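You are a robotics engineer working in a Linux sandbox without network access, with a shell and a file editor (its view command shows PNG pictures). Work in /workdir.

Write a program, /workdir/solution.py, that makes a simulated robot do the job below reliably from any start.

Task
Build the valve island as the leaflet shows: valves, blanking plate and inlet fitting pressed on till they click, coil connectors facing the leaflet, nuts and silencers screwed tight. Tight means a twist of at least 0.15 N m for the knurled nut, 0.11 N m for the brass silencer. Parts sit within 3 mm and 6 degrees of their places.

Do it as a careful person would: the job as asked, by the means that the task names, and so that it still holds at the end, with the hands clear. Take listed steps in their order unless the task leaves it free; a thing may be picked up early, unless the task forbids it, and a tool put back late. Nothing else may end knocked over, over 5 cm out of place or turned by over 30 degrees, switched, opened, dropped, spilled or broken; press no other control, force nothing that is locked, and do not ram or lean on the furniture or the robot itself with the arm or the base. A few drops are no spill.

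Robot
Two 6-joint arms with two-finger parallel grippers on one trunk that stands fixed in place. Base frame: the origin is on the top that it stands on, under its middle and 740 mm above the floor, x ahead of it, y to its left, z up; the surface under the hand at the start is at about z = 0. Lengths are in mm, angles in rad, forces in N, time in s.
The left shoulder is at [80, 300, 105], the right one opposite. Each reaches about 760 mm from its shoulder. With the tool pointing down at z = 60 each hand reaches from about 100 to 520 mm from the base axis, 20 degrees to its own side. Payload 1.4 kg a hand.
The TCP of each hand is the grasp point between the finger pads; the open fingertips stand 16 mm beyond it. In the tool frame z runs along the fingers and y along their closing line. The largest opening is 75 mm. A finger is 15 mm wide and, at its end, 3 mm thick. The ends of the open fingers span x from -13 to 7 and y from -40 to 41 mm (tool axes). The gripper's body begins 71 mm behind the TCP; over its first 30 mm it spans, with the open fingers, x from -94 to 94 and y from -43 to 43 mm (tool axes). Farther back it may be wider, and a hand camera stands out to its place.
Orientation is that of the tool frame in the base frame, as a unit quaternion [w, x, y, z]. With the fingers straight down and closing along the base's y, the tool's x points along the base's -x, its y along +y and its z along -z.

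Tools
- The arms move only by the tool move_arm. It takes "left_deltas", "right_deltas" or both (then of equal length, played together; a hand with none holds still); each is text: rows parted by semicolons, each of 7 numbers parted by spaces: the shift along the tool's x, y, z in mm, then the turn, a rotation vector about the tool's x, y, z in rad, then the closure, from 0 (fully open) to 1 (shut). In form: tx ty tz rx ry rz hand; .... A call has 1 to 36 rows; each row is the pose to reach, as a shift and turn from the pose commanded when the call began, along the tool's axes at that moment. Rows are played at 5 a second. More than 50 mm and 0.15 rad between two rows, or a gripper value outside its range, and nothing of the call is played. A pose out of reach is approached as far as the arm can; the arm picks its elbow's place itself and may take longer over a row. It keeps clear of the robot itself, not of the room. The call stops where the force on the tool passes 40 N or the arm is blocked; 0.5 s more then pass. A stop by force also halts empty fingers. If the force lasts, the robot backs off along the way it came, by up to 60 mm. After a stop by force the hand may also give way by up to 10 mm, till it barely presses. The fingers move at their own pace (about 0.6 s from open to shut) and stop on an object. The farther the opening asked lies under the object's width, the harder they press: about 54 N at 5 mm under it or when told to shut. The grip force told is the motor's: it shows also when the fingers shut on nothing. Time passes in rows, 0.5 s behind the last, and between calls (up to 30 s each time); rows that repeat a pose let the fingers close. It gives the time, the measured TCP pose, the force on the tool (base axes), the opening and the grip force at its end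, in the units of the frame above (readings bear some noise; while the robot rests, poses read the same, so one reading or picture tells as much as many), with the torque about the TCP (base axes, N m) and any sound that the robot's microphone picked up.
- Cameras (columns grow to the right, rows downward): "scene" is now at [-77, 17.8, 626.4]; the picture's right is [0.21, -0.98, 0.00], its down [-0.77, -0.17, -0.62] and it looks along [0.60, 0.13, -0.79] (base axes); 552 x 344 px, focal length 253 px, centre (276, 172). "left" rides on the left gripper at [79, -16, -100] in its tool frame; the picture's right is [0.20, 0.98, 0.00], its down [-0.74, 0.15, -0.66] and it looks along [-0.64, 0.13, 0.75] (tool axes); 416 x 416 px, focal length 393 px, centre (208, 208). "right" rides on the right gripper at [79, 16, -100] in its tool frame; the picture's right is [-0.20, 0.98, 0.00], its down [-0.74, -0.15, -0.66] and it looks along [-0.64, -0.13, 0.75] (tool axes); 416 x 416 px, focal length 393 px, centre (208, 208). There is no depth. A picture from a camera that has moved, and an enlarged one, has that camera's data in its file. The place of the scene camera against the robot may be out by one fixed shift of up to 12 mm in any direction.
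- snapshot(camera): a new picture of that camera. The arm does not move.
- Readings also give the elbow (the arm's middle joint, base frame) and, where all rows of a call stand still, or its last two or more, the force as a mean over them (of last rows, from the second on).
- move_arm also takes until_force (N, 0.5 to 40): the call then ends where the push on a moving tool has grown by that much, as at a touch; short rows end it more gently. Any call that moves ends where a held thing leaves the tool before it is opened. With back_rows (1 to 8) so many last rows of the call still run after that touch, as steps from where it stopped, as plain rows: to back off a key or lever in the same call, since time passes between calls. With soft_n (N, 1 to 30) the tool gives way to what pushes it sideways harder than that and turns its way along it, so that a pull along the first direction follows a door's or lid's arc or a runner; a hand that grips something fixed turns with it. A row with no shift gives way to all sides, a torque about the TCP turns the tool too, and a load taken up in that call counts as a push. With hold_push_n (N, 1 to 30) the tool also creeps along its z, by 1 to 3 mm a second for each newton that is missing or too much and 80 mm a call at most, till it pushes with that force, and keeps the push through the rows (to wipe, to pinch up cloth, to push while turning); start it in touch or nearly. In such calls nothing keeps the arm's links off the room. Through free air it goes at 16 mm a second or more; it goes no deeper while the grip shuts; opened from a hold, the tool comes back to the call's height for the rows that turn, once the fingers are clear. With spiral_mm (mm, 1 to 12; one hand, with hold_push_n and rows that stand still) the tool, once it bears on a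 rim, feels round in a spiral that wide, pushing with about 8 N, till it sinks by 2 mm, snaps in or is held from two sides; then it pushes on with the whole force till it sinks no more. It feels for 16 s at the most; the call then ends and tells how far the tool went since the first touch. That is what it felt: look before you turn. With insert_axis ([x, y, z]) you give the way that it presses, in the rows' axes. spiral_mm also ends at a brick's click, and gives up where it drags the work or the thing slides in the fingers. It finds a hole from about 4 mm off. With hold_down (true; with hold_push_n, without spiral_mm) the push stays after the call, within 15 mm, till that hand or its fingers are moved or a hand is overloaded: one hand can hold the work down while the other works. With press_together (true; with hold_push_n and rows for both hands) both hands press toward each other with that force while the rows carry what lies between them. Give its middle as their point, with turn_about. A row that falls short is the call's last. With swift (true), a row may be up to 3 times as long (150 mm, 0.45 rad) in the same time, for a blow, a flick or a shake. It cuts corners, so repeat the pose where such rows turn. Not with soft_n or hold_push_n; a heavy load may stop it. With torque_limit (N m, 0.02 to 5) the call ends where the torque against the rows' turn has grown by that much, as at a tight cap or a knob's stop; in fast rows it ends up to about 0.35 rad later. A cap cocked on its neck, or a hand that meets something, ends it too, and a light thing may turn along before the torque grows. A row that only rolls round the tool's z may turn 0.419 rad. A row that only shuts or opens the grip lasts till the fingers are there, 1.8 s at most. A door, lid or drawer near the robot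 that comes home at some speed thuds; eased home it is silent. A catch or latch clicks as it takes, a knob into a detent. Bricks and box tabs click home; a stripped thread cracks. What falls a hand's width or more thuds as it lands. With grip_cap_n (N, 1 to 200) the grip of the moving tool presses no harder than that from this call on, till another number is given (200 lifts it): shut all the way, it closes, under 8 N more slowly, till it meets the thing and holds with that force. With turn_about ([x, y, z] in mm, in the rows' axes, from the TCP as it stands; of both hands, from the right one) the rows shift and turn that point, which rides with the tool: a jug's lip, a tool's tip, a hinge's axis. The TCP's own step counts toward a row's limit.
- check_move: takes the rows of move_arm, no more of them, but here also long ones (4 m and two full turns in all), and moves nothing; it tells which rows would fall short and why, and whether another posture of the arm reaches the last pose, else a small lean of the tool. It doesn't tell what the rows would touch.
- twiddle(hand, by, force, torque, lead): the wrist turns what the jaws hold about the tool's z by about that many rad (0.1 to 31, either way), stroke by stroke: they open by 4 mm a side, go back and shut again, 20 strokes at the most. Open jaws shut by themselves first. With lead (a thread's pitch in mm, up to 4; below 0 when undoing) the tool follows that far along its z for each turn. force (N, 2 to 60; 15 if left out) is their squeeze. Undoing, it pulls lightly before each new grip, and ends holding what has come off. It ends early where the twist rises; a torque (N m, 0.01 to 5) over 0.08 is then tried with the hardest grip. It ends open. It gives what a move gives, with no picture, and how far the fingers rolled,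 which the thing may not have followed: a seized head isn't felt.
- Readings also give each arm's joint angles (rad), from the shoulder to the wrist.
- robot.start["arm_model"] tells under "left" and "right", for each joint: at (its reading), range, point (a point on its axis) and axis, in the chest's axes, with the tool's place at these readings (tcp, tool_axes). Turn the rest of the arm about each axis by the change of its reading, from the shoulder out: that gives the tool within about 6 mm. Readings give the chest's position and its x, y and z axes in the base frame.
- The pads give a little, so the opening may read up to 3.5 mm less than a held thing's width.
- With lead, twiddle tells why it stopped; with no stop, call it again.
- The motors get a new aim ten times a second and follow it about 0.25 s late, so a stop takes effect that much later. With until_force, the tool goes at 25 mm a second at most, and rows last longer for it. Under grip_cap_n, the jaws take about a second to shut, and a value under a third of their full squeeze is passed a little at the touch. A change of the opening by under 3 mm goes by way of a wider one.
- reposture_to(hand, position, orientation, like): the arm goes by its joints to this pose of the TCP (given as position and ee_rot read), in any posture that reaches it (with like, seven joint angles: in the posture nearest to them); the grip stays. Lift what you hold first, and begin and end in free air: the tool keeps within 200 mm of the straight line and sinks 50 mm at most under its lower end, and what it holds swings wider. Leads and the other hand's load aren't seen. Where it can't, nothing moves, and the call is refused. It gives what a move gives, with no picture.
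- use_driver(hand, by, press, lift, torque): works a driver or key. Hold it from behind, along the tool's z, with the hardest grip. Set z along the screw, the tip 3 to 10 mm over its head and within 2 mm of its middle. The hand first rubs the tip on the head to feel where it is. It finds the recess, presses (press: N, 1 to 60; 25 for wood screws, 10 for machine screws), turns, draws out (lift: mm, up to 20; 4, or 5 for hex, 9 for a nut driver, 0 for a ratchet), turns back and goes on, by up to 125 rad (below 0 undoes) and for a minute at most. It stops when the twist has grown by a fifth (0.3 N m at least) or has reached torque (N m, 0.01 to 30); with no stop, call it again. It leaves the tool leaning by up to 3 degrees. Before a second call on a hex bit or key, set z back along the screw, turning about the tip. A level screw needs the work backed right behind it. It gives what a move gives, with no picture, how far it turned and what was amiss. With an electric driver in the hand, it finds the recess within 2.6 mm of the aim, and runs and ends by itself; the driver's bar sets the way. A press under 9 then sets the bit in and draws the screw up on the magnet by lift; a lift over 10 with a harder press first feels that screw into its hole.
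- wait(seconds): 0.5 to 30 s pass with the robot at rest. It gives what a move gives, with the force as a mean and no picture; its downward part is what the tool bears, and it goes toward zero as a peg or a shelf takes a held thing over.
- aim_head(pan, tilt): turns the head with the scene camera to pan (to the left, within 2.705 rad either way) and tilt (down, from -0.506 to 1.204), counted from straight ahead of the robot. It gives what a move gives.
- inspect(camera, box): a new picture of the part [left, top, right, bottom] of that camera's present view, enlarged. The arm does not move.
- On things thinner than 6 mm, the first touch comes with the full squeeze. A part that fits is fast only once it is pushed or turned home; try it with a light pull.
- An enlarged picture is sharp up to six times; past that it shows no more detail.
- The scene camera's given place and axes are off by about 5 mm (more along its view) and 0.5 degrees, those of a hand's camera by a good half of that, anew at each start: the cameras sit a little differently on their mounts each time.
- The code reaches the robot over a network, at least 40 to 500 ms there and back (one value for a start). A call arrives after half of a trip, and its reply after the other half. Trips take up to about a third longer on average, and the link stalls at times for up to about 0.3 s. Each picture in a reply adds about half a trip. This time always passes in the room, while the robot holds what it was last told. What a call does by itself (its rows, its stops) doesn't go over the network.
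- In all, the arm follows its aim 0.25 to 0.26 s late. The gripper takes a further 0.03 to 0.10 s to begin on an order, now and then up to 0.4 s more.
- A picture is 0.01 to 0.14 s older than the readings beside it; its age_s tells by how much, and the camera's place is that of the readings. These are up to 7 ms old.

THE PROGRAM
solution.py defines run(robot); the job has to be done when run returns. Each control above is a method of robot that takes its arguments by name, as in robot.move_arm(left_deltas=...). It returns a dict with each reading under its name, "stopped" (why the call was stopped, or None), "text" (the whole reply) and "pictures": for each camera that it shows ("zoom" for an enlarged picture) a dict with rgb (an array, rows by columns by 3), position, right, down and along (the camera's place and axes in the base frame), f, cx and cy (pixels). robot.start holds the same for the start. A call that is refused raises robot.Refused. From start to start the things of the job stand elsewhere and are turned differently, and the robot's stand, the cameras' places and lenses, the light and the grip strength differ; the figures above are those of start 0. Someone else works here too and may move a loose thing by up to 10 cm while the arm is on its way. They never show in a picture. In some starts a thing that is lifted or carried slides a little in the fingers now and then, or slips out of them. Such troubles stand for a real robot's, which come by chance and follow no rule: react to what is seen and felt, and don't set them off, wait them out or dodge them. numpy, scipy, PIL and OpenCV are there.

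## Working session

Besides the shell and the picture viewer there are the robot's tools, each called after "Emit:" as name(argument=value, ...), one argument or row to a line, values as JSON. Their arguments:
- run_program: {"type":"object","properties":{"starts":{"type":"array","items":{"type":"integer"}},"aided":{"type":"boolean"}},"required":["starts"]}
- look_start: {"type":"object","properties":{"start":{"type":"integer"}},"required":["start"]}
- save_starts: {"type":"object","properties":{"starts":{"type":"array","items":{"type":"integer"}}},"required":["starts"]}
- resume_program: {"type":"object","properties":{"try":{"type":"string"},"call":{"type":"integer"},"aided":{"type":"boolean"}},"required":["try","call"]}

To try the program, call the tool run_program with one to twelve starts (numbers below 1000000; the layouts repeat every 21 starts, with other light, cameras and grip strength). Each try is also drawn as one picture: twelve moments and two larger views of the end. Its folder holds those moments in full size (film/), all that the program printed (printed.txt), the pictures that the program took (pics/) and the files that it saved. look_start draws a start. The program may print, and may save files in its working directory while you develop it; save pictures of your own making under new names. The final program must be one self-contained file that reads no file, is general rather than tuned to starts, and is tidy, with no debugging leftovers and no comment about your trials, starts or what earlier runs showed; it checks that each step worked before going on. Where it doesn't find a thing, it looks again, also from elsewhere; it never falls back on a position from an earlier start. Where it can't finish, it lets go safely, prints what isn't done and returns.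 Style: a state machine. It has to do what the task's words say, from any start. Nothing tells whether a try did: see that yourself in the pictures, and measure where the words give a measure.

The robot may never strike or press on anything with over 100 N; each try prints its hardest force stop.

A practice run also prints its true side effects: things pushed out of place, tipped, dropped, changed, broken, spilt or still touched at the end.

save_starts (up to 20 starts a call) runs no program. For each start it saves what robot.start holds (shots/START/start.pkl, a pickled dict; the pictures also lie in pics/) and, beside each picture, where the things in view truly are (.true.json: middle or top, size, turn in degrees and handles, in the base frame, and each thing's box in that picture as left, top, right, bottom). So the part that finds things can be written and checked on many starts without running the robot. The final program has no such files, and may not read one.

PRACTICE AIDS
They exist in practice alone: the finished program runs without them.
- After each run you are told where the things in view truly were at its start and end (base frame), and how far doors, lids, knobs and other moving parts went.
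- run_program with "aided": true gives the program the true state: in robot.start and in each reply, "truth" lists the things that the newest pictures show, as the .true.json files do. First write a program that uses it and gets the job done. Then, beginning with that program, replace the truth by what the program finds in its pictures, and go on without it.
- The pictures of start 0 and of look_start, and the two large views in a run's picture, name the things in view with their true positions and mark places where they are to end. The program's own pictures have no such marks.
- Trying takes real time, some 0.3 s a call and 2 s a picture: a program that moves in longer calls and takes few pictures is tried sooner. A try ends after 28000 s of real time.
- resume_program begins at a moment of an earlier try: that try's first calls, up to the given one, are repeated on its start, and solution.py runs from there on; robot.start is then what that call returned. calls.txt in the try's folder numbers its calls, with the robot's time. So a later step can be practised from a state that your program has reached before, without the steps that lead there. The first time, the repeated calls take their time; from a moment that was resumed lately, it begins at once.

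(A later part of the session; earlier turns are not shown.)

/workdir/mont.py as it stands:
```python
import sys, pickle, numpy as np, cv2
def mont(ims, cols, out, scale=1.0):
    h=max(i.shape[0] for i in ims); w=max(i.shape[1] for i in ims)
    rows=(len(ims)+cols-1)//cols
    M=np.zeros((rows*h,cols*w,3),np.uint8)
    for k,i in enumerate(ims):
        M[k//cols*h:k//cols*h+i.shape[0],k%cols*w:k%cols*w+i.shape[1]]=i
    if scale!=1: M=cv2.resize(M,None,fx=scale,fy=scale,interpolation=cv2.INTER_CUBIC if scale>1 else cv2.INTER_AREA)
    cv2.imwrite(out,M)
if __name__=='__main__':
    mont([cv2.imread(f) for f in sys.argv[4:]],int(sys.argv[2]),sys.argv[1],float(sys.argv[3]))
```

```bash
cd /workdir; cat src/k_job.py
```

```text
# ----------------------------------------------------------------------------------------------------------
# The job
# ----------------------------------------------------------------------------------------------------------

State = enum.Enum("State", "FIND_MANIFOLD READ_LEAFLET SURVEY CALIBRATE CHOOSE SEARCH EXAMINE FETCH PUSH SET_DOWN "
                           "INSERT SEAT VERIFY PRESS SCREW RECOVER FINISH")

# So many states may pass without one more part done; trouble counts as several.
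PATIENCE, TROUBLE_COSTS = 160, 7


class Job:
    """Each state is the method of its name, and gives the next state. Trouble in any of them leads to RECOVER."""

    def __init__(self, robot):
        self.robot, self.head = robot, Head(robot)
        self.world = World([Arm(robot, side) for side in ("left", "right")])
        self.worker = Worker(self.world.arms[0], self.world)
        self.slot = self.part = self.move = self.pushed = None
        self.searches, self.most_done, self.patience = 0, 0, PATIENCE

    @property
    def arm(self):
        return self.worker.arm

    def run(self, state=State.FIND_MANIFOLD):
        while state:
            checkpoint(self, state)
            try:
                state = getattr(self, state.name.lower())()
                self.patience -= 1
            except (Trouble, self.robot.Refused) as trouble:
                trace("TROUBLE", trouble)
                state = State.RECOVER
                self.patience -= TROUBLE_COSTS
            done = sum(slot.done for slot in self.world.slots)
            if done > self.most_done:
                self.most_done, self.patience = done, PATIENCE
            if state and self.patience <= 0:
                state = State.FINISH

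    # Keeping the arms out of the way

    def park(self, arm, posture=None):
        goal = arm.home if posture is None else posture
        if np.abs(arm.q - goal).max() > 5 * DEG:
            Worker(arm, self.world).travel(goal)

    def employ(self, arm):
        """Parks the other arm. True if this one is ready for work, False if it has yet to be calibrated."""
        if arm is not self.arm:
            self.park(self.arm)
            self.worker = Worker(arm, self.world)
        return arm.calibrated

    # Getting to know the workplace

    def find_manifold(self):
        world, head = self.world, self.head
        pictures = itertools.chain([head.whole], (head.face(np.array([350, y, 0])) for y in (0, 250, -250)))
        rough = next((T for T in map(spot_manifold, pictures) if T is not None), None)
        if rough is not None:
            world.arms.sort(key=lambda arm: norm(arm.foot - rough[:3, 3]))
            world.arms[0].home = world.arms[0].swung_out
        for arm in world.arms:
            arm.anchor()
            arm.play([np.r_[arm.q[0], arm.home[1:]], arm.home])
        if rough is None:
            raise Trouble("no manifold in sight")
        self.worker = Worker(world.arms[0], world)
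        head.face(rough[:3, 3])
        picture = head.picture(apply(rough, MANIFOLD.corners), 40)
        M = fit_manifold(picture, rough)
        if M is None:
            raise Trouble("the manifold can't be made out")
        head.table, head.correction = table_colour(picture, M), shift(z=-M[2, 3])
        world.M = pose(rz(yaw_of(M)), M[:3, 3] * [1, 1, 0])
        world.fixtures += [(MANIFOLD, world.M, 4), (MANIFOLD_BASE, world.M, 4)]
        rack = find_rack(head.picture(apply(world.M, rectangle(-200, 200, 70, 170, 20)), 30), world.M)
        if rack is not None:
            world.fixtures.append((RACK, rack, 4))
        return State.READ_LEAFLET

    def read_leaflet(self):
        world = self.world
        for posture, margin in ((self.arm.swung_out, 50), (self.arm.swung_out, 120), (self.arm.drawn_in, 80)):
            self.park(self.arm, posture)
            picture = self.head.picture(apply(world.M, box(-250, 250, 220, 400, 0, 265).corners[[0, 1, 6, 7]]), margin)
            sheet = find_leaflet(picture, world.M)
            order = sheet is not None and read_order(self.head.picture(apply(sheet, [147, 65, 0]), 70), sheet)
            trace("leaflet", sheet is not None, order)
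            if order:
                world.fixtures.append((EASEL, pose(rz(yaw_of(sheet)), sheet[:3, 3] * [1, 1, 0]), 8))
                world.slots = island_slots(order)
                return State.SURVEY
        raise Trouble("the leaflet can't be read")

    def scan_table(self, near, enough):
        """Goes over the table with the head camera, from a point outward, till enough() holds."""
        world = self.world
        tiles = [apply(world.M, rectangle(x - 100, x + 100, y - 100, y + 100, 20))
                 for x in range(-600, 601, 200) for y in (-200, 0, 200)]
        for tile in sorted(tiles, key=lambda t: norm(t.mean(0) - near)):
            if not enough():
                world.notice(self.head, self.head.picture(tile, 45), tile.mean(0), 112)

    def survey(self):
        self.scan_table(apply(self.world.M, [-2000, 0, 0]), lambda: False)
        self.world.forget_surplus()
        return State.CALIBRATE

    def calibrate(self):
        """Has the hand look at the manifold from several postures; this also shows what lies behind it."""
        world, worker, arm = self.world, self.worker, self.arm
        worker.set_opening(FULL_OPENING)
        views = [(apply(world.M, [x, 20, DECK]), roll * DEG) for x, roll in ((-130, 0), (130, 0), (0, 50), (0, -50))]
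        for posture in (arm.q, arm.home, arm.drawn_in):
            if arm.mount_support < 0.72:
                self.park(arm, posture)
                arm.find_fingers()
                trace("fingers", d6(offset(arm.mount, arm.told_mount)))
        for target, roll in sorted(views[:2], key=lambda view: norm(view[0] - arm.foot)) + views[2:]:
            worker.travel(plan_view(world, arm, target, roll=roll))
            worker.sight(20 if arm.sightings else 32)
            if arm.sightings and world.missing():
                world.notice(arm, arm.picture(), target, 110)
        arm.calibrated = len(arm.sightings) >= 3
        trace("errors", arm.errors[:6] / DEG, arm.errors[6:9], arm.errors[9:] / DEG)
        if not arm.calibrated:
            raise Trouble(f"the {arm.side} hand doesn't find the manifold")
        return State.SEARCH if world.missing() and not self.searches else State.CHOOSE

    def search(self):
        """Looks for missing parts: with the head, the arm out of the way now here and now there, then with the hand."""
        world, main = self.world, self.world.arms[0]
        self.searches += 1
        near = world.M[:3, 3] if self.part is None else self.part.middle
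        self.employ(main)
        for posture in (main.swung_out, main.drawn_in):
            if world.missing():
                self.park(main, posture)
                self.scan_table(near, lambda: not world.missing())
        nooks = apply(world.M, [(x, y, 10) for x in (-240, -80, 80, 240) for y in (-80, 70, 170)])
        for point in sorted(nooks, key=lambda p: norm(p - near)):
            if world.missing() and norm(point - main.foot) > 120:
                self.worker.look_at(point, 100)
        world.forget_surplus()
        if self.slot and not any(p.kind == self.slot.kind for p in world.loose):
            self.patience -= 4 * TROUBLE_COSTS
            raise Trouble(f"no {self.slot.kind} is to be found")
        return State.CHOOSE

    # Deciding

    def choose(self):
        """Picks the next part of the leaflet's present step, nearest first, and the way to handle it."""
        world = self.world
        world.heed_clicks(self.arm)
        world.forget_surplus()
        waiting = [s for s in world.slots if not s.done]
        if not waiting:
            return State.FINISH
        self.slot, self.pushed = min(waiting, key=lambda s: (s.step, not s.filled)), None
        if self.slot.filled:
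            return State.VERIFY
        pairs = [(p, s) for p in world.loose for s in waiting if p.kind == s.kind and not s.filled]
        pairs.sort(key=lambda pair: norm(pair[0].middle - world.arms[0].foot))
        due = [(p, s) for p, s in pairs if s.step == self.slot.step]
        if not due:
            return State.SEARCH
        in_the_way = [(p, s) for p, s in pairs if any(0 < norm(p.middle - other.middle) < 120 for other, _ in due)]
        choices = itertools.chain((self.bring_out(p, s) for p, s in pairs if not p.spaced),
                                  (self.take_on(p, s, aside=False) for p, s in due),
                                  (self.push_on(p) for p in dict(due)),
                                  (self.take_on(p, s, aside=True) for p, s in dict(in_the_way).items()))
        state = next(filter(None, choices), None)
        if state is None:
            due[0][0].checked = False
            raise Trouble(f"the {due[0][0].kind} can't be got at")
        return state

    def bring_out(self, part, slot):
        """The state that begins to bring a part into the open while it can still be got at; None if there is no need."""
        world = self.world
        coming = [(s.shape, world.M @ s.seat, 4) for s in world.slots
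                  if not s.filled and s.step <= slot.step and s is not slot]
        move = plan_move(world, part, slot, True, coming)
        state = None
        if move is None or move.play < 2.8:
            trace("hemmed in", part.kind, part.middle)
            state = self.take_on(part, slot, slot.step > self.slot.step, 2.8 if move else 0) or self.push_on(part)
        part.spaced = state is None
        return state

    def take_on(self, part, slot, aside, play=0):
        """The state that begins to move this part, or None if it can't be gripped with so much play."""
        self.part = part
        if not part.checked:
            return State.EXAMINE
        self.move = plan_move(self.world, part, slot, aside)
        if self.move is None or self.move.play < play:
            return None
        self.slot = slot
        return State.FETCH if self.employ(self.move.arm) else State.CALIBRATE

    def push_on(self, part):
        """The state that begins to push or rake this part to where it can be gripped, or None."""
        world = self.world
        arms = sorted(world.arms, key=lambda a: abs(norm(part.middle - a.foot) - 380))
        for arm in arms:
            if plan_push(arm, part, world.in_the_way_of(arm, part)):
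                self.pushed = part
                return State.PUSH if self.employ(arm) else State.CALIBRATE
        arm = arms[0]
        raking = norm(part.middle - arm.foot) > 600 and plan_rake(world, arm, part)
        if not raking:
            return None
        (self.part, self.move), self.pushed = raking, part
        if not self.part.checked:
            return State.EXAMINE
        return State.FETCH if self.employ(arm) else State.CALIBRATE

    def view_of(self, part):
        """The hand, or where that can't see the part the head, and its picture of the part."""
        try:
            self.worker.travel(plan_view(self.world, self.arm, part.middle, part=part))
            return self.arm, self.arm.picture()
        except Trouble:
            self.park(self.arm, self.arm.drawn_in if abs(bearing(self.arm, part.middle)) > 1 else None)
            return self.head, self.head.picture(part.middle, 130)

    def examine(self):
        """Looks at the part from close by, which tells how it lies and whether it is still there."""
        world, part = self.world, self.part
        if not self.employ(min(world.arms, key=lambda a: abs(norm(part.middle - a.foot) - 330) - 150 * (a is self.arm))):
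            return State.CALIBRATE
        viewer, picture = self.view_of(part)
        world.loose.remove(part)
        found = [p for p in world.notice(viewer, picture, part.middle, 110) if p.kind == part.kind]
        show("examine", picture, [(p.shape, p.T) for p in world.loose])
        trace("examine", part.kind, [(p.quality, d6(offset(p.T, part.T))) for p in found])
        for p in found:
            if norm(p.middle - part.middle) < 45:
                p.checked, p.spaced = True, part.spaced
        if not any(map(part.overlaps, found)):
            world.not_found.append(part)
        return State.SEARCH if part.kind in world.missing() and not found else State.CHOOSE

    # Handling a loose part

    def push(self):
        """Pushes or rakes a part over the table, with the closed fingers or with the long part that they hold."""
        world, worker, arm, part = self.world, self.worker, self.arm, self.pushed
        obstacles = world.obstacles(part, arm) + ([(arm.load.shape, self.move.target, 3)] if arm.load else [])

        def plan():
            held = (self.move.width, [(arm.load.shape, arm.load.T)]) if arm.load else ()
            found = plan_push(arm, part, obstacles, *held) or plan_push(arm, part, obstacles, *held, margin=0.0)
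            if found is None:
                raise Trouble(f"the {part.kind} can't be pushed")
            return found

        part.checked = False
        if not arm.load:
            worker.set_opening(0)
        push = plan()
        top = apply(part.T, part.shape.corners)[:, 2].max()
        worker.approach(push.tool, top + 12 - apply(push.tool, push.contact)[2])
        worker.locate(part, 16)
        push = plan()
        trace("push", part.kind, math.acos(-push.tool[2, 2]) / DEG, arm.postures(push.tool)[0] / DEG, push.step, push.riding)
        for over in (16, 4) if push.riding else (16, 0):
            hover = arm.above(push.tool, [over])[0]
            worker.move(arm.line(arm.tool, arm.true_pose(hover), 4))
            arm.settle(arm.true_pose(hover), push.contact, 1.5, 2.5, 3 * DEG)
        if push.riding:
            arm.dip(8, push.contact)
        force, start = 3 * push.riding, arm.tool
        trace("touch", apply(start, push.contact) - apply(push.tool, push.contact))
        worker.move([arm.pushing(q, force, push.contact) for q in [arm.q, *arm.line(start, shift(*push.step) @ start, 5)]])
        trace("pushed along", apply(arm.tool, push.contact) - apply(push.tool, push.contact))
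        part.T = shift(*push.step) @ part.T
        worker.rise(top + 15)
        return State.SET_DOWN if arm.load else State.CHOOSE

    def fetch(self):
        world, worker, arm, part, move = self.world, self.worker, self.arm, self.part, self.move

        def hand():
            return (spun_like(part.T, move.source) if part.kind in ROUND else part.T) @ move.grip

        opening, play = best_opening(arm, hand(), move.width, world.obstacles(part, arm))
        trace("fetch", arm.side, part.kind, "tilt", math.asin(hand()[2, 0]) / DEG, "width", move.width, opening, play, move.final)
        for tool in (hand(), move.target @ move.grip):
            if not worker.may_take(tool):
                world.barred_poses[arm.side].append(tool)
                return State.CHOOSE
        world.failed_poses.append(hand())
        part.checked = False
        worker.set_opening(opening)
        over = max(hand()[2, 3], apply(part.T, part.shape.corners)[:, 2].max()) + 22 - hand()[2, 3]
        worker.approach(hand(), over)
        worker.locate(part, 14)
        for stage in np.arange(min(over, 24), 0, -12 if play > 5 else -6):
            high = arm.true_pose(arm.above(hand(), [stage])[0])
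            worker.move(arm.line(arm.tool, high, 6))
            arm.settle(high, TIP, max(0.6, play / 4), 3.0, 2 * DEG)
            if stage == 12:
                worker.locate(part, 4)
        worker.move(arm.line(arm.tool, shift(z=1) @ hand(), 4))
        arm.settle(hand(), PAD, 1.0, 1.2, 1.2 * DEG)
        trace("at grip", d6(offset(arm.tool, hand())))
        held = inv(arm.tool) @ part.T
        arm.grip([0])
        if abs(arm.width + 0.6 - move.width) > 3.5:
            raise Trouble(f"the fingers did not close on the {part.kind}")
        world.failed_poses.pop()
        world.loose.remove(part)
        planned = inv(hand()) @ part.T
        arm.load = Part(part.kind, nudge(planned, offset(held, planned) * [1, 0, 1, 0, 1, 0]), part.score, part.quality)
        worker.rise(25)
        worker.measure_load()
        return State.PUSH if self.pushed else State.INSERT if move.final else State.SET_DOWN

    def set_down(self):
        world, worker, arm, part = self.world, self.worker, self.arm, self.part

        def hand():
            held = arm.load.T
            return self.move.target @ inv(spun_like(held, inv(self.move.grip)) if part.kind in ROUND else held)

        worker.approach(hand(), 14)
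        worker.measure_load()
        worker.move(arm.line(arm.tool, shift(z=2) @ hand(), 4))
        for _ in range(3):
            before = arm.tool[2, 3]
            arm.dip(5, PAD)
            if before - arm.tool[2, 3] < 2.5:
                break
        T = arm.tool @ arm.load.T
        trace("set down", d6(offset(arm.tool, hand())))
        part.T, part.spaced = shift(z=-lowest([(part.shape, T)])) @ T, True
        worker.let_go(world.obstacles(arm))
        world.loose.append(part)
        return State.EXAMINE

    # Building

    def insert(self):
        """Carries the part over its place and gets it onto its pins or stem, or into its hole."""
        worker, arm, slot = self.worker, self.arm, self.slot
        held = spun_like(arm.load.T, inv(self.move.grip)) if slot.kind in ROUND else arm.load.T
        worker.approach(self.move.target @ inv(held), slot.meets_at - slot.rests_at + 12)
        worker.sight(12)
        slot.tries += 1
        ahead = unit((arm.tool @ arm.mount)[:3, 2] * [1, 1, 0])
        for along, across in ((0, 0), (1.2, 0), (-1.2, 0), (0, 1.2), (0, -1.2)):
            if worker.enter(slot, along * ahead + across * np.cross(UP, ahead)):
                return State.SEAT
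            arm.dip(worker.height_over(slot) - slot.meets_at - 5, arm.load.T[:3, 3])
        if slot.tries % 2 == 0:
            self.world.failed_poses.append(self.move.target @ self.move.grip)
            self.move.target, self.move.final = self.move.source, False
        raise Trouble(f"the {slot} does not go in")

    def seat(self):
        """Takes the part down to its place and pushes it home, or gives it its first turn."""
        world, worker, arm, slot = self.world, self.worker, self.arm, self.slot
        foot = arm.load.T[:3, 3]
        if slot.thread:
            arm.push(2, foot)
            centre, obstacles = (arm.tool @ arm.load.T)[:3, 3], world.obstacles(arm)
            tools = [pose(rz(-a * DEG), centre) @ shift(*-centre) @ arm.tool for a in np.arange(0, 181, 7.5)]
            postures, room = arm.postures(np.array(tools))
            clear = [r > DEG and clearance(arm, q, obstacles, arm.width + 8, 3) >= 2 for q, r in zip(postures, room)]
            tools = tools[:1 + np.cumprod(clear[1:]).sum()]
            worker.stroke(tools, 1.5)
            trace("first stroke", len(tools) * 7.5, worker.height_over(slot))
        else:
            worker.move(arm.line(arm.tool, worker.hand_for(shift(z=-1) @ worker.local @ slot.seat), 3))
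            trace("down", d6(offset(arm.tool @ arm.load.T, worker.local @ slot.seat)), arm.clicks)
            worker.bear_down(slot, foot, (3, 5, 7, 10) if slot.clicks else (3,))
            slot.fast |= not slot.clicks
            trace("pushed", d6(offset(arm.tool @ arm.load.T, worker.local @ slot.seat)), arm.clicks)
        worker.let_go(world.obstacles(arm))
        world.heed_clicks(arm, slot)
        slot.filled = True
        return State.VERIFY

    def verify(self):
        """Looks at a part on the island: is it there, and does it have to be pressed, screwed or put right?"""
        world, worker, arm, slot = self.world, self.worker, self.arm, self.slot
        top = apply(world.M @ slot.seat, slot.shape.high * UP)
        if norm(apply(arm.tool, TIP) - top) > 40:
            worker.travel(plan_view(world, arm, top, 170))
            worker.sight(15)
        fit = worker.measure_seated(slot, 0 if slot.fast else slot.rests_at)
        miss = offset(fit.T, worker.local @ slot.seat)
        slot.standing = miss[2]
        if fit.support < 0.35:
            slot.filled = slot.fast = False
            raise Trouble(f"the {slot} is not in its place")
        if not slot.fast:
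            return State.SCREW if slot.thread else State.PRESS
        slot.done = True
        return State.CHOOSE

    def press(self):
        """Presses on top of a part that may not have clicked. One that sits in its place and stays silent is home."""
        world, worker, arm, slot = self.world, self.worker, self.arm, self.slot
        top = apply(worker.local @ slot.seat, [0, -4, 34] if slot.kind in VALVE_COLOURS else slot.shape.high * UP)
        yaws = yaw_of(world.M) + np.array([90, -90, *([0, 180] if slot.kind not in VALVE_COLOURS else [])]) * DEG
        opening = 8 if slot.kind in ROUND else 14
        orientations = [pointing_down(yaw, tilt * DEG) for tilt in range(0, 41, 5) for yaw in yaws]
        tool, contact = plan_press(arm, top, orientations, opening, world.obstacles(arm, slot))
        worker.set_opening(opening)
        worker.approach(tool, slot.standing + 8)
        worker.measure_island()
        arm.settle(shift(z=slot.standing + 3) @ tool, contact, 0.8, 1.5, 1.5 * DEG)
        arm.dip(5, contact)
        heard = world.clicks_heard
        worker.bear_down(slot, contact, (5, 9, 14, 20))
        trace("pressed", apply(arm.tool, contact) - top, arm.clicks)
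        worker.rise(45 if slot.kind in VALVE_COLOURS else 20)
        world.heed_clicks(arm, slot)
        if world.clicks_heard == heard:
            slot.fast, slot.snapped = slot.snapped, True
        return State.VERIFY

    def screw(self):
        """Turns the part stroke by stroke till it gets stiff, and holds in a fresh grip against the twist asked for."""
        world, worker, arm, slot = self.world, self.worker, self.arm, self.slot
        thread, opening = slot.thread, HOLDS[slot.kind][0][2] + 13
        standing = float(np.clip(slot.standing, 0, thread.length))
        centre = apply(worker.local @ slot.seat, (thread.grip_height + standing) * UP)
        stack = [s for s in world.slots if s.seat[0, 3] == slot.seat[0, 3]]
        tools = plan_strokes(arm, centre, standing, opening, world.obstacles(arm, *stack))
        advance = thread.pitch * (len(tools) - 1) * 7.5 / 360
        trace("strokes", len(tools) * 7.5 - 7.5, math.acos(-tools[0][2, 2]) / DEG)
        worker.set_opening(opening)
        worker.approach(tools[0], 26)
        worker.move(arm.above(tools[0], (20, 15, 10, 5, 1)))
        sunk, stiff = 0.0, False
        for _ in range(int((thread.length + 5) / advance) + 4):
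            arm.settle(shift(z=-sunk) @ tools[0], PAD, 2.5, 2.0, 4 * DEG)
            sink = 0.0 if stiff else min(advance, standing - sunk)
            twist = worker.stroke(shift(z=-sunk) @ tools[:5 if stiff else None], sink,
                                  8 if standing - sunk - sink < 1 else 30)
            trace("stroke", twist, arm.width, d6(offset(arm.tool @ shift(*PAD), shift(z=-sunk - sink) @ tools[-1] @ shift(*PAD))))
            if abs(arm.width + 13 - opening) > 4:
                raise Trouble(f"the fingers did not close on the {slot}")
            world.heed_clicks(arm)
            slot.fast = stiff and twist >= thread.tight
            if slot.fast or not stack[0].fast and stack[0].clicks:
                arm.grip([opening])
                worker.rise(32)
                return State.CHOOSE
            sunk, stiff = sunk + sink, twist > STIFF
            worker.swing_back(shift(z=-sunk) @ tools, opening)
        raise Trouble(f"the {slot} does not get tight")

    # Trouble, and the end

    def recover(self):
        """Takes the hand up and away from whatever went wrong."""
        world, worker, arm = self.world, self.worker, self.arm
        arm.anchor()
        if not world.slots:
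            return State.FIND_MANIFOLD if world.M is None else State.READ_LEAFLET
        if arm.load and arm.width > 5:
            worker.rise(20)
            return State.INSERT if self.move.final else State.SET_DOWN
        if arm.load:
            T, arm.load = arm.tool @ arm.load.T, None
            self.part.T = shift(z=-lowest([(self.part.shape, T)])) @ T
            world.loose.append(self.part)
        if arm.opening == 0 and arm.width > 2:
            arm.grip([arm.width + 10])
        if height(arm, arm.q) < 110:
            worker.rise(min(120 - height(arm, arm.q), 60))
        return State.CHOOSE if arm.calibrated else State.CALIBRATE

    def finish(self):
        try:
            self.park(self.arm)
        except (Trouble, self.robot.Refused) as trouble:
            print("The arm could not be parked:", trouble)
        undone = [str(s) for s in self.world.slots if not s.done] if self.world.slots else ["all of it"]
        print("Not done: " + ", ".join(undone) if undone else "The valve island is built.")


def run(robot):
    Job(robot).run()
```

```bash
cd /workdir; cat src/a_geom.py | head -120; cat src/f_see.py src/g_parts.py
```

```text
"""Builds the valve island that the leaflet shows.

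Lengths are in mm, angles in rad, poses are 4 x 4 matrices. The job is a state machine (class Job, at the
end of the file); above it stand the shapes, the vision, the arms and the planning that it uses.
"""
import collections
import enum
import functools
import itertools
import math
import re

import cv2
import numpy as np

cv2.setNumThreads(1)

# ----------------------------------------------------------------------------------------------------------
# Poses
# ----------------------------------------------------------------------------------------------------------

DEG = math.pi / 180
UP = np.array([0.0, 0.0, 1.0])


def spin(axis, a):
    """The rotation about x, y or z (axis 0, 1 or 2) by an angle, or one for each of many angles."""
    i, j = (axis + 1) % 3, (axis + 2) % 3
    R = np.zeros(np.shape(a) + (3, 3))
    R[..., axis, axis] = 1
    R[..., i, i] = R[..., j, j] = np.cos(a)
    R[..., j, i] = np.sin(a)
    R[..., i, j] = -R[..., j, i]
    return R


rx, ry, rz = (functools.partial(spin, axis) for axis in range(3))


def rot(vector):
    return cv2.Rodrigues(np.asarray(vector, float))[0]


def rotvec(T):
    """Rotation vector of a pose or rotation matrix, exact for small angles too."""
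    R = T[:3, :3]
    axis = np.array([R[2, 1] - R[1, 2], R[0, 2] - R[2, 0], R[1, 0] - R[0, 1]]) / 2
    sine, cosine = norm(axis), (np.trace(R) - 1) / 2
    if cosine < -0.9:
        return cv2.Rodrigues(np.ascontiguousarray(R))[0].ravel()
    return axis * (math.atan2(sine, cosine) / sine) if sine > 1e-12 else axis


def pose(R=np.eye(3), p=(0, 0, 0)):
    T = np.zeros(R.shape[:-2] + (4, 4))
    T[..., :3, :3], T[..., :3, 3], T[..., 3, 3] = R, p, 1
    return T


def shift(x=0.0, y=0.0, z=0.0):
    return pose(p=(x, y, z))


def inv(T):
    return pose(T[:3, :3].T, -T[:3, :3].T @ T[:3, 3])


def apply(T, points):
    return np.asarray(points, float) @ T[:3, :3].T + T[:3, 3]


def norm(v):
    return np.sqrt(np.sum(np.square(v), axis=-1))


def unit(v):
    return v / np.maximum(norm(v), 1e-12)[..., None]


def wrap(a):
    return (a + math.pi) % (2 * math.pi) - math.pi


def yaw_of(T):
    return math.atan2(T[1, 0], T[0, 0])


def nudge(T, d):
    """T shifted by d[:3] and turned about its own origin by d[3:], both in the outer frame's axes."""
    return pose(rot(d[3:]) @ T[:3, :3], T[:3, 3] + d[:3])


def offset(T, origin):
    """The d for which nudge(origin, d) is T."""
    return np.r_[T[:3, 3] - origin[:3, 3], rotvec(T[:3, :3] @ origin[:3, :3].T)]


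def apart(A, B, lever=50.0):
    """How far one pose or many lie from the pose B, a turn counting by what it does at the end of a lever."""
    turned = 3 - np.sum(A[..., :3, :3] * B[:3, :3], (-1, -2))
    return np.sqrt(norm(A[..., :3, 3] - B[:3, 3]) ** 2 + lever ** 2 * np.abs(turned))


def spun_like(T, model):
    """T turned about its own z till its x lies as near as it can to that of the model."""
    return T @ pose(rz(yaw_of(inv(T) @ model)))


def align(a, b):
    """The least rotation that takes the unit vector a to b."""
    axis = np.cross(a, b)
    return rot(unit(axis) * math.atan2(norm(axis), a @ b))


# ----------------------------------------------------------------------------------------------------------
# Finding the manifold and reading the leaflet
# ----------------------------------------------------------------------------------------------------------

def plane_pixels(picture, T, xs, ys):
    """Where a grid in the x-y plane of the pose T lies in the picture."""
    x, y = np.meshgrid(xs, ys)
    return picture.project(apply(T, np.dstack([x, y, 0 * x])))


def search(shape, T, picture, point, span, turns=(0,), covers=(), grain=1.5):
    """The pose near T, turned about the vertical through a point and slid in the picture, that fits best."""
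    found = []
    for turn in turns:
        turned = pose(rz(turn), point - rz(turn) @ point) @ T
        scores, slides = slide_scores(shape, turned, picture, span, grain, covers)
        best = np.unravel_index(scores.argmax(), scores.shape)
        found.append((scores[best], swing(turned, picture, point, slides[best])))
    return max(found, key=lambda f: f[0])[1]


def spot_manifold(picture):
    """A rough pose of the manifold, up to a half turn, from its row of dark gaskets; None if there is no such row."""
    grain = 4.0
    xs, ys = np.arange(-200, 1000, grain), np.arange(-800, 800, grain)
    plan = sample(picture.tones[..., 0], plane_pixels(picture, shift(z=DECK), xs, ys))
    grid = np.dstack(np.meshgrid(*[np.arange(-38, 39) * grain] * 2))
    found = []
    for yaw in np.arange(0, math.pi, 5 * DEG):
        along, across = np.abs(grid @ rz(yaw)[:2, :2]).transpose(2, 0, 1)
        pitch = STATIONS[1] - STATIONS[0]
        inside = ((along < 2.5 * pitch + 8) & (across < 32)).astype(np.float32)
        stripes = inside * np.clip(-3 * np.cos(2 * math.pi * along / pitch), -1, 1).astype(np.float32)
        stripes -= inside * stripes.sum() / inside.sum()
        match, mean, square = (cv2.filter2D(image, -1, kernel / inside.sum())
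                               for image, kernel in ((plan, stripes), (plan, inside), (plan * plan, inside)))
        match /= np.sqrt(np.maximum(square - mean * mean, 0) + 0.02)
        row, column = np.unravel_index(match.argmax(), match.shape)
        found.append((match.max(), pose(rz(yaw), (xs[column], ys[row], 0))))
    match, T = max(found, key=lambda f: f[0])
    return T if match > 0.45 else None


def fit_manifold(picture, rough):
    """The manifold's pose from one that spot_manifold gave, or None."""
    fits = [fit_edges(MANIFOLD, rough @ pose(rz(turn)) @ shift(-STATIONS[2]), [picture], [20, 20, 1, 0.005, 0.005, 0.1],
                      reach=12, rounds=7) for turn in (0, math.pi)]
    best = max(fits, key=lambda f: f.support)
    trace("manifold", [f.support for f in fits])
    return best.T if best.support > 0.6 else None


def on_table(T, picture, point):
    """T levelled, and moved along the line of sight to one of its points till it stands on the table."""
    R = rz(yaw_of(T))
    return pose(R, picture.on_level(picture.project(apply(T, point)), point[2]) - R @ point)


def find_rack(picture, M):
    """The pose of the empty rack that is screwed down between the manifold and the leaflet, or None."""
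    top, fits = RACK.high * UP, []
    for x in (-100, 0, 100):
        guess = M @ shift(x, 120)
        T = on_table(search(RACK, guess, picture, apply(guess, top), 55, grain=3), picture, top)
        fits.append(fit_edges(RACK, T, [picture], [10, 10, 0.5, 0.003, 0.003, 0.05], reach=6))
    best = max(fits, key=lambda f: f.support)
    trace("rack", [f.support for f in fits], (inv(M) @ best.T)[:3, 3])
    return best.T if best.support > 0.6 else None


def find_leaflet(picture, M):
    """The pose of the sheet that leans behind the manifold, or None."""
    fits = []
    for x in (0, -100, 100):
        guess = M @ pose(rx(SHEET_SLOPE), (x, 230, 5))
        T = search(SHEET, guess, picture, apply(guess, SHEET.centre), 90, np.arange(-12, 13, 6) * DEG, grain=8)
        T = pose(rz(yaw_of(T)) @ rx(SHEET_SLOPE), picture.on_level(picture.project(T[:3, 3]), 5))
        fits.append(fit_edges(SHEET, T, [picture], [40, 40, 3, 0.01, 0.01, 0.2], reach=25, rounds=8))
    best = max(fits, key=lambda f: f.support)
    return best.T if best.support > 0.75 else None


def read_order(picture, sheet):
    """The kinds of part on the five stations as the leaflet's view from above has them, or None."""
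    panel = sample(picture.tones, plane_pixels(picture, sheet, np.arange(90, 204, 0.4), np.arange(88, 42, -0.4)))
    panel = cv2.GaussianBlur(panel - np.median(panel, (0, 1)), (0, 0), 1.5)
    ink = cv2.morphologyEx(np.uint8(panel[..., 0] < -0.15), cv2.MORPH_OPEN, np.ones((11, 11)))
    count, _, boxes, _ = cv2.connectedComponentsWithStats(ink)
    if count < 2:
        return None
    left, top, width, height, _ = max(boxes[1:], key=lambda b: b[4])
    spots = [left + width / 2 - 0.5, top + height / 2 - 0.5] + np.c_[STATIONS, np.full(5, 13)] * width / 414
    tones = sample(panel, spots[None])[0, :, 1:]
    inks = {"blue": (-0.7, -0.05), "red": (0.7, -0.35), "green": (-0.2, 0.4), "yellow": (0.8, 0.2), "plate": (0, 0)}
    misfits = sorted((norm(tones - [inks[kind] for kind in order]).sum(), order) for order in itertools.permutations(inks))
    return misfits[0][1] if misfits[1][0] - misfits[0][0] > 0.15 and 200 < width < 250 else None


class Head:
    """The scene camera."""

    def __init__(self, robot):
        self.robot, self.whole = robot, Picture(robot.start["pictures"]["scene"])
        self.correction, self.table = pose(), None

    def placed(self, data):
        picture = Picture(data)
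        picture.camera = self.correction @ picture.camera
        return picture

    def face(self, point):
        way = point - self.whole.eye
        self.robot.aim_head(pan=float(np.clip(math.atan2(way[1], way[0]), -2.0, 2.0)),
                            tilt=min(math.atan2(-way[2], norm(way[:2])), 1.2))
        self.whole = self.placed(self.robot.snapshot(camera="scene")["pictures"]["scene"])
        return self.whole

    def picture(self, points, margin):
        """A picture enlarged round these points; the head turns if they are not all in view."""
        points = np.atleast_2d(points)
        if not self.whole.shows(self.whole.project(points), margin * self.whole.scale(points.mean(0))).all():
            self.face(points.mean(0))
        reply = self.robot.inspect(camera="scene", box=zoom_box(self.whole, points, margin))
        return self.placed(reply["pictures"]["zoom"])


# ----------------------------------------------------------------------------------------------------------
# Finding the loose parts
# ----------------------------------------------------------------------------------------------------------

# Each material's tones against the table's: in full light, in shade, and their spread. Chrome mirrors any.
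MATERIALS = {
    "table": ((0.12, 0, 0), (-0.6, 0.02, 0), (0.12, 0.05, 0.03)),
    "white": ((0.45, -0.33, -0.03), (0.9, -0.35, -0.03), (0.18, 0.06, 0.03)),
    "steel": ((0.1, -0.37, -0.035), (-0.25, -0.1, -0.01), (0.28, 0.06, 0.03)),
    "grey": ((-0.3, -0.35, -0.05), (-0.8, -0.15, -0.03), (0.15, 0.06, 0.03)),
    "black": ((-0.8, -0.3, -0.04), (-1.5, 0.05, 0), (0.22, 0.13, 0.045)),
    "blue": ((-0.25, -1.25, -0.07), (-1.05, -0.7, -0.11), (0.25, 0.15, 0.06)),
    "azure": ((0.2, -1.15, 0), (-0.7, -1.0, -0.09), (0.2, 0.15, 0.06)),
    "green": ((-0.4, -0.58, 0.48), (-1.15, -0.2, 0.33), (0.25, 0.13, 0.1)),
    "red": ((-0.45, 0.7, -0.47), (-1.2, 0.9, -0.4), (0.25, 0.18, 0.07)),
    "orange": ((-0.1, 0.6, -0.24), (-0.9, 0.65, -0.17), (0.2, 0.15, 0.05)),
    "yellow": ((-0.15, 0.75, 0.32), (-0.85, 1.1, 0.38), (0.25, 0.2, 0.08)),
    "bronze": ((0.15, 0.28, 0.08), (-0.8, 0.4, 0.09), (0.2, 0.07, 0.03)),
    "brass": ((-0.2, 0.5, 0.15), (-0.9, 0.9, 0.24), (0.3, 0.18, 0.06)),
}
COLOURLESS = ("white", "steel", "grey", "black")
DOUBTFUL, CERTAIN = 0.1, 0.22


def table_colour(picture, M):
    """The table's colour to this camera, taken from beside the manifold."""
    pixels = plane_pixels(picture, M, np.arange(-220, 221, 6), np.r_[-130:-70:4, 65:100:4]).reshape(-1, 2)
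    colours = sample(picture.rgb, pixels[None, picture.shows(pixels)])[0] + 1.0
    colours = colours[colours[:, 0] > 0.6 * np.percentile(colours[:, 0], 80)]
    return np.median(colours, 0).astype(np.float32)


def fill(canvas, pixels, value):
    cv2.fillConvexPoly(canvas, cv2.convexHull((pixels.clip(-2e4, 2e4) * 16).astype(np.int32)), value, shift=4)


def window(image, corner, shape):
    return cv2.warpAffine(image, np.c_[np.eye(2), -corner], tuple(shape[::-1]), flags=cv2.INTER_NEAREST)


def disc(radius):
    return cv2.getStructuringElement(cv2.MORPH_ELLIPSE, (2 * int(radius) + 1,) * 2)


class Evidence:
    """For each material, a map of how much each pixel speaks for it (up to 1) or against it (down to -1)."""

    def __init__(self, picture, table, centre, known):
        self.full, self.known = picture, known
        self.picture = picture = picture.reduced(min(1.0, 0.8 / picture.scale(centre)))
        self.scale = picture.scale(centre)
        ratio = picture.rgb / table
        tones = np.log(ratio + 0.05) @ TONES
        bare = (np.abs(tones[..., 1:]) < [0.12, 0.06]).all(-1, keepdims=True) * ratio[..., 1:2] ** 2 + np.float32(1e-5)
        around = (2 * int(45 * self.scale) + 1,) * 2
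        ratio = ratio * cv2.blur(bare, around)[..., None] / cv2.blur((ratio - 1) * (bare - 1e-5) + bare, around)
        tones = np.log((ratio + 0.12) / 1.12) @ TONES
        likely = {}
        for name, (light, shade, spread) in MATERIALS.items():
            x, way = ((tones - light) / spread).astype(np.float32), np.float32(np.subtract(shade, light) / spread)
            x -= np.clip(x @ way / (way @ way), 0, 1)[..., None] * way
            likely[name] = (1 + np.sum(x * x, -1) / 5) ** -3
        likely["steel"] = np.maximum(likely["steel"], 0.8 * likely["white"])
        best = np.max(list(likely.values()), 0) + 0.02
        table = likely.pop("table") / best
        self.for_, self.table = {name: p / best for name, p in likely.items()}, table
        self.for_["chrome"] = np.maximum(self.for_["steel"], 0.3 * (1 - table))
        self.covered = np.zeros(table.shape, bool)
        for shape, T, margin in known:
            self.explain(shape, T, margin)
        wide = cv2.morphologyEx(np.uint8((table < 0.5) & ~self.covered), cv2.MORPH_OPEN, disc(32 * self.scale))
        self.strike(cv2.dilate(wide, disc(3 * self.scale)) > 0, COLOURLESS)

    def strike(self, mask, names):
        self.covered |= mask
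        self.maps = {}
        for name in names:
            self.for_[name][mask] = 0

    def explain(self, shape, T, margin):
        """Takes away what a known thing accounts for."""
        for colour in {s.colour for s in shape.solids}:
            mask = np.zeros(self.table.shape, np.uint8)
            for solid in shape.solids:
                corners = apply(T, solid.corners)
                if solid.colour == colour and ((corners - self.picture.eye) @ self.picture.camera[:3, 2]).max() > 30:
                    fill(mask, self.picture.project(corners), 1)
            if mask.any():
                names = self.for_ if colour == "any" else (*COLOURLESS, colour or "black")
                self.strike(cv2.dilate(mask, disc(margin * self.scale + 0.5)) > 0, names)

    def __getitem__(self, name):
        if name not in self.maps:
            strange = (1 - np.maximum(self.for_[name], self.table)) * ~self.covered
            self.maps[name] = self.for_[name] - (name != "chrome") * (self.table + 0.3 * strange)
        return self.maps[name]

    def paint(self, shape, T):
        """The shape's materials, a small canvas with their numbers from 1 on, and its corner in the picture."""
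        eye, k = apply(inv(T), self.picture.eye), shape.stack_axis
        patches = [(s.corners, s.colour) for s in sorted(shape.solids, key=lambda s: -abs(eye[k] - s.centre[k]))]
        patches = [(self.picture.project(apply(T, ring)), name) for ring, name in patches + shape.seen_marks(eye)]
        pixels, names = np.vstack([p for p, _ in patches]), sorted({name for _, name in patches})
        corner = np.floor(pixels.min(0))
        canvas = np.zeros((pixels.max(0) - corner + 2).clip(1, 400).astype(int)[::-1], np.uint8)
        for patch, name in patches:
            fill(canvas, patch - corner - 0.4 * unit(patch - patch.mean(0)), names.index(name) + 1)
        return names, canvas, corner

    def match(self, shape, T, span=0.0):
        """Slides a shape over the table by up to span mm. Gives its best score in mm2, its area and its pose there."""
        (names, canvas, corner), n = self.paint(shape, T), int(span * self.scale)
        scores = sum(cv2.matchTemplate(window(self[name], corner - n, np.add(canvas.shape, 2 * n)),
                                       np.float32(canvas == i + 1), cv2.TM_CCORR) for i, name in enumerate(names))
        middle = apply(T, shape.centre)
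        moved = self.picture.on_level(self.picture.project(middle) + cv2.minMaxLoc(scores)[3] - n, middle[2]) - middle
        return scores.max() / self.scale ** 2, np.count_nonzero(canvas) / self.scale ** 2, shift(*moved) @ T

    def stands_out(self, shape, T):
        """From 0 to 1, how far the shape is ringed by bare table."""
        (_, canvas, corner), n = self.paint(shape, T), int(5 * self.scale) + 2
        inside = np.pad(np.uint8(canvas > 0), n)
        ring = cv2.dilate(inside, disc(n)) > cv2.dilate(inside, disc(n / 2))
        return float(window(self.table, corner - n, ring.shape)[ring].mean()) if ring.any() else 0.0

    def denies(self, shape, T):
        """Whether the picture shows bare table where the shape should be."""
        _, canvas, corner = self.paint(shape, T)
        return canvas.any() and window(self.table, corner, canvas.shape)[canvas > 0].mean() > 0.75

    def seeds(self, kind):
        """The places over the table where there is a patch of this part's colour."""
        shape = SHAPES[kind]
        blurred = cv2.GaussianBlur(self[MAIN_COLOUR[kind]].clip(0), (0, 0), 0.25 * shape.radius * self.scale)
        peaks = (blurred > 0.3) & (blurred >= cv2.dilate(blurred, disc(0.7 * shape.radius * self.scale)))
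        return self.picture.on_level(np.argwhere(peaks)[:, ::-1], min(0.7 * shape.high[2], 22))


class Part:
    """A loose part as it was last seen: the area in mm2 that spoke for it, and how well it fitted, from 0 to 1."""

    def __init__(self, kind, T, score, quality):
        self.kind, self.shape, self.T, self.score, self.quality = kind, SHAPES[kind], T, score, quality
        self.checked = self.spaced = False

    @property
    def middle(self):
        return apply(self.T, self.shape.centre)

    @property
    def merit(self):
        return self.score * self.quality

    def overlaps(self, other):
        return norm(self.middle - other.middle) < 14 or gap([(self.shape, self.T)], [(other.shape, other.T)], 0) < -3


def guess_poses(evidence, kind, seed):
    """The few ways to lie near the seed that suit the picture's colours best."""
    shape, guesses = SHAPES[kind], []
    for rest in rest_poses(kind):
        yaws = [0] if kind in ROUND and abs(rest[2, 2]) > 0.9 else np.arange(12) * 30 * DEG
        guesses += [evidence.match(shape, pose(rz(yaw), seed * [1, 1, 0]) @ rest, 8 + 0.5 * shape.radius) for yaw in yaws]
    guesses.sort(key=lambda g: -g[0] * (1.2 if upright(g[2]) else 1))
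    poses = []
    for score, area, T in guesses[:5]:
        if score > 0.15 * area and score > 0.75 * guesses[0][0]:
            for step in (0,) if kind in ROUND and abs(T[2, 2]) > 0.9 else (10, 4):
                middle = apply(T, shape.centre)
                turned = [pose(rz(a * DEG), middle - rz(a * DEG) @ middle) @ T for a in {-step, 0, step}]
                T = max((evidence.match(shape, U, 5) for U in turned), key=lambda g: g[0])[2]
            if all(norm(offset(T, other)[3:]) > 15 * DEG for other in poses):
                poses.append(T)
    return poses


def upright(T):
    return T[2, 2] > 0.95


def rate(evidence, kind, fit):
    score, area, _ = evidence.match(SHAPES[kind], fit.T)
    score *= fit.support * (1 if upright(fit.T) else 0.75)
    ring = min(1.0, evidence.stands_out(SHAPES[kind], fit.T) / 0.6)
    return Part(kind, fit.T, score, score / max(area, 1) * ring ** (1.5 if MAIN_COLOUR[kind] in COLOURLESS else 0.5))


def find_parts(evidence, kinds, centre, radius):
    """The parts of these kinds that lie on the table and reach to within a radius of the centre."""
    candidates, found = [], []
    for kind in kinds:
        for seed in evidence.seeds(kind):
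            if norm((seed - centre)[:2]) < radius + SHAPES[kind].radius:
                candidates += [(kind, fit_edges(SHAPES[kind], T, [evidence.full], [3, 3, 0.5, 0.004, 0.004, 0.08],
                                                evidence.known, reach=3, rounds=4))
                               for T in guess_poses(evidence, kind, seed)]
    while True:
        parts = [rate(evidence, kind, fit) for kind, fit in candidates]
        parts = [p for p in parts if p.quality > DOUBTFUL and not any(p.overlaps(other) for other in found)]
        if not parts:
            return found
        found.append(max(parts, key=lambda p: p.score))
        evidence.explain(found[-1].shape, found[-1].T, 2)
```

```bash
cd /workdir; ls runs | tail -12; cat dv.py; cat lg; cat tr; cat x_stop.py; cat x_few.py; cat devtail.py; cat build.py
```

```text
035_start13
035_start3
035_start4
035_start5
036_start0
036_start12
036_start13
036_start3
036_start4
036_start5
036_start7
036_start9
"""offline access to the records of dev runs"""
import os; os.environ['OPENBLAS_NUM_THREADS']='1'
import glob
for _f in sorted(glob.glob('/workdir/src/*.py'))+['/workdir/devtail.py']: exec(compile(open(_f).read(),_f,'exec'))
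np.set_printoptions(precision=2,suppress=True,linewidth=200)
from mont import mont
def trace(*a): print(*map(_fmt,a))
def show(*a): pass
class _R: Refused=KeyError
_S['robot']=_R
def rd(r): return sorted(glob.glob('/workdir/runs/*'+r))[-1]+'/'
def job(r,n): _R.start=pickle.load(open(rd(r)+'start.pkl','rb')); return _load(rd(r)+'c%04d.pkl'%n)[0]
def recf(fn):
    d=_load(fn); d['pic']=Picture({'rgb':cv2.imdecode(d['png'],1),'f':d['f'],'cx':d['middle'][0]+.5,'cy':d['middle'][1]+.5},d['camera']); return d
def rec(r,n): return recf(glob.glob(rd(r)+'r%04d_*'%n)[0])
def overlay(pic,items,covers=(),k=1,gain=1.2):
    im=cv2.resize((pic.rgb[...,::-1]*gain).clip(0,255).astype('u1'),None,fx=k,fy=k,interpolation=cv2.INTER_CUBIC)
    for it in items:
        pts,_=edge_points(it[0],it[1],pic,covers)
        for u in pic.project(apply(it[1],pts)):
            u=(u+.5)*k-.5
            cv2.circle(im,(int(u[0]*16),int(u[1]*16)),10,it[2] if len(it)>2 else (0,255,0),-1,cv2.LINE_AA,4)
    return im
def label(im,t):
    cv2.putText(im,str(t),(3,14),0,.45,(0,0,0),3); cv2.putText(im,str(t),(3,14),0,.45,(0,255,255),1); return im
#!/bin/bash
# lg RUN [from call] [lines]
d=$(ls -d /workdir/runs/*$1|tail -1); awk -v n=${2:-0} '/^== /{on=($2>=n)} on' $d/log.txt | grep -v "^   #\|^  ![0-9]* stops so far.*N$" | head -${3:-200} | cut -c1-170
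#!/bin/bash
# tr RUN : troubles with the state they came in
for d in /workdir/runs/$1*; do echo "--- $(basename $d) $(grep '^==' $d/log.txt | tail -n1)"; awk '/^== /{s=$2" "$4} /^TROUBLE|Error/{sub("TROUBLE ",""); sub("the commanded pose.*",""); if($0==l){printf " +%s", s} else {printf "%s  %s: %s", (l?"\n":""), s, substr($0,1,130)}; l=$0} END{if(l)print ""}' $d/log.txt; done
_rec=Job.recover
def _recover(job):
    _S['recs']=_S.get('recs',0)+1
    if _S['recs']>MAXREC: raise _Stop()
    return _rec(job)
Job.recover=_recover
MAXREC=6
_all_slots=island_slots
def island_slots(order):
    c='yellow' if int(_S['robot'].start['left_position'][0]*10)%2 else 'blue'
    return [s for s in _all_slots(order) if s.step==3 or c in str(s)]
_rec=Job.recover
def _recover(job):
    _S['recs']=_S.get('recs',0)+1
    if _S['recs']>2: raise _Stop()
    return _rec(job)
Job.recover=_recover


# ---------------- development only ----------------
import os, pickle, time, traceback, sys
_LOG = []; _S = {'n': 0, 'pic': 0, 't': 0, 'rec': []}
def _fmt(a):
    if isinstance(a, (float, np.floating)): return '%.2f' % a
    if isinstance(a, np.ndarray): return '[' + ' '.join('%.1f' % v for v in a.ravel()) + ']'
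    if isinstance(a, (list, tuple)): return '(' + ' '.join(map(_fmt, a)) + ')'
    return str(a)
def trace(*a):
    if not _LOG: _LOG.append(open('log.txt', 'w'))
    print(*map(_fmt, a), file=_LOG[0], flush=True)
def d6(d): return np.r_[d[:3], d[3:] / DEG]
def show(name, pic, items, covers=()):
    im = (pic.rgb[..., ::-1] * 1.2).clip(0, 255).astype('u1').copy()
    for shape, T in items:
        for u in pic.project(apply(T, edge_points(shape, T, pic, covers)[0])):
            cv2.circle(im, (int(u[0] * 16), int(u[1] * 16)), 10, (0, 255, 0), -1, cv2.LINE_AA, 4)
    t = '%d %s' % (_S['n'], name)
    cv2.putText(im, t, (3, 14), 0, .45, (0, 0, 0), 3); cv2.putText(im, t, (3, 14), 0, .45, (0, 255, 255), 1)
    cv2.imwrite('o%04d_%s.jpg' % (_S['n'], name), im)
    _dump({'name': name, 'png': cv2.imencode('.png', pic.rgb)[1], 'f': pic.f, 'middle': pic.middle, 'camera': pic.camera,
           'poses': [T for _, T in items], 'kinds': [next((k for k in SHAPES if SHAPES[k] is s), None) for s, _ in items],
           'tool': _S['job'].arm.tool, 'width': _S['job'].arm.width, 'truth': _S.get('truth')}, 'r%04d_%s.pkl' % (_S['n'], name))
def _named():
    g = globals(); d = {k: v for k, v in g.items() if isinstance(v, (Shape, type)) and getattr(v, '__module__', __name__) == Shape.__module__ or k in ('Thread', 'State')}
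    d.update({'S_' + k: v for k, v in SHAPES.items()}); d['robot'] = _S.get('robot'); return d
def _dump(o, fn):
    ids = {id(v): k for k, v in _named().items() if v is not None}
    with open(fn, 'wb') as f:
        class P(pickle.Pickler):
            def persistent_id(s, x): return ids.get(id(x))
        P(f).dump(o)
def _load(fn):
    d = _named()
    class U(pickle.Unpickler):
        def persistent_load(s, k): return d[k]
    return U(open(fn, 'rb')).load()
class _Stop(BaseException): pass
class _Spy:
    def __init__(s, robot): s._r = robot; s.start = robot.start; s.Refused = robot.Refused
    def __getattr__(s, k):
        f = getattr(s._r, k)
        def g(**kw):
            _S['n'] += 1
            try: r = f(**kw)
            except s.Refused as e: trace('   #%d' % _S['n'], k, 'REFUSED', str(e)[:200]); raise
            if r.get('truth'): _S['truth'] = r['truth']
            _S['t'] = r.get('time_s', _S['t'])
            if k not in ('snapshot', 'inspect'):
                h = kw.get('hand') or ('right' if 'right_deltas' in kw else 'left')
                x = ' | '.join(l for l in r['text'].split('\n') if not l.startswith(('right_', 'left_', 'chest', 'head', 'time_s', 'stops so far')) and 'joints allow' not in l)
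                trace('   #%d' % _S['n'], k, kw.get(h + '_deltas', '').count(';') + 1, 't', r.get('time_s'), 'F', r.get(h + '_ft_force'), 'M', r.get(h + '_moment'), 'w', r.get(h + '_gripper_width'), r.get(h + '_grasp_force'), r.get(h + '_position'))
                if x.strip(): trace('  !%d' % _S['n'], x[:300])
            return r
        return g
def checkpoint(job, state):
    _S['job'] = job; job.head.whole._tones = None
    trace('==', _S['n'], 't%d' % _S['t'], state.name, job.slot or '')
    _dump((job, state.name), 'c%04d.pkl' % _S['n'])
    if HOOK(job, state): raise _Stop()
def run(robot):
    robot = _S['robot'] = _Spy(robot)
    try:
        if RESUME:
            d = '/workdir/runs/%s/' % RESUME[0]
            robot.start = pickle.load(open(d + 'start.pkl', 'rb')); _S['n'] = RESUME[1]
            job, name = _load(d + 'c%04d.pkl' % RESUME[1]); state = State[RESUME[2] if len(RESUME) > 2 else name]
        else:
            job, state = Job(robot), State.FIND_MANIFOLD
        pickle.dump(robot.start, open('start.pkl', 'wb')); _S['job'] = job
        job.run(state)
    except _Stop: trace('stopped by hook')
    except Exception: trace(traceback.format_exc()); print(traceback.format_exc()[-300:])
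"""build.py final | build.py [-r try call [STATE]] [-x 'stop expression'] [-f extra.py]"""
import sys,glob,re
a=sys.argv[1:]; s=''.join(open(f).read() for f in sorted(glob.glob('/workdir/src/*.py')))
if a==['final']:
    s=''.join(l for l in s.splitlines(True) if not re.match(r'\s*(trace|show|checkpoint)\(',l))
else:
    def opt(k):
        if k not in a: return []
        r=a[a.index(k)+1:]; return r[:next((i for i,x in enumerate(r) if x in('-r','-x','-f')),len(r))]
    r=opt('-r'); s+=open('/workdir/devtail.py').read()
    s+='RESUME = %r\ndef HOOK(job, state): return %s\n'%(r and [r[0],int(r[1]),*r[2:]],(opt('-x') or ['False'])[0])
    for f in opt('-f'): s+=open(f).read()
compile(s,'solution.py','exec'); open('/workdir/solution.py','w').write(s)
```

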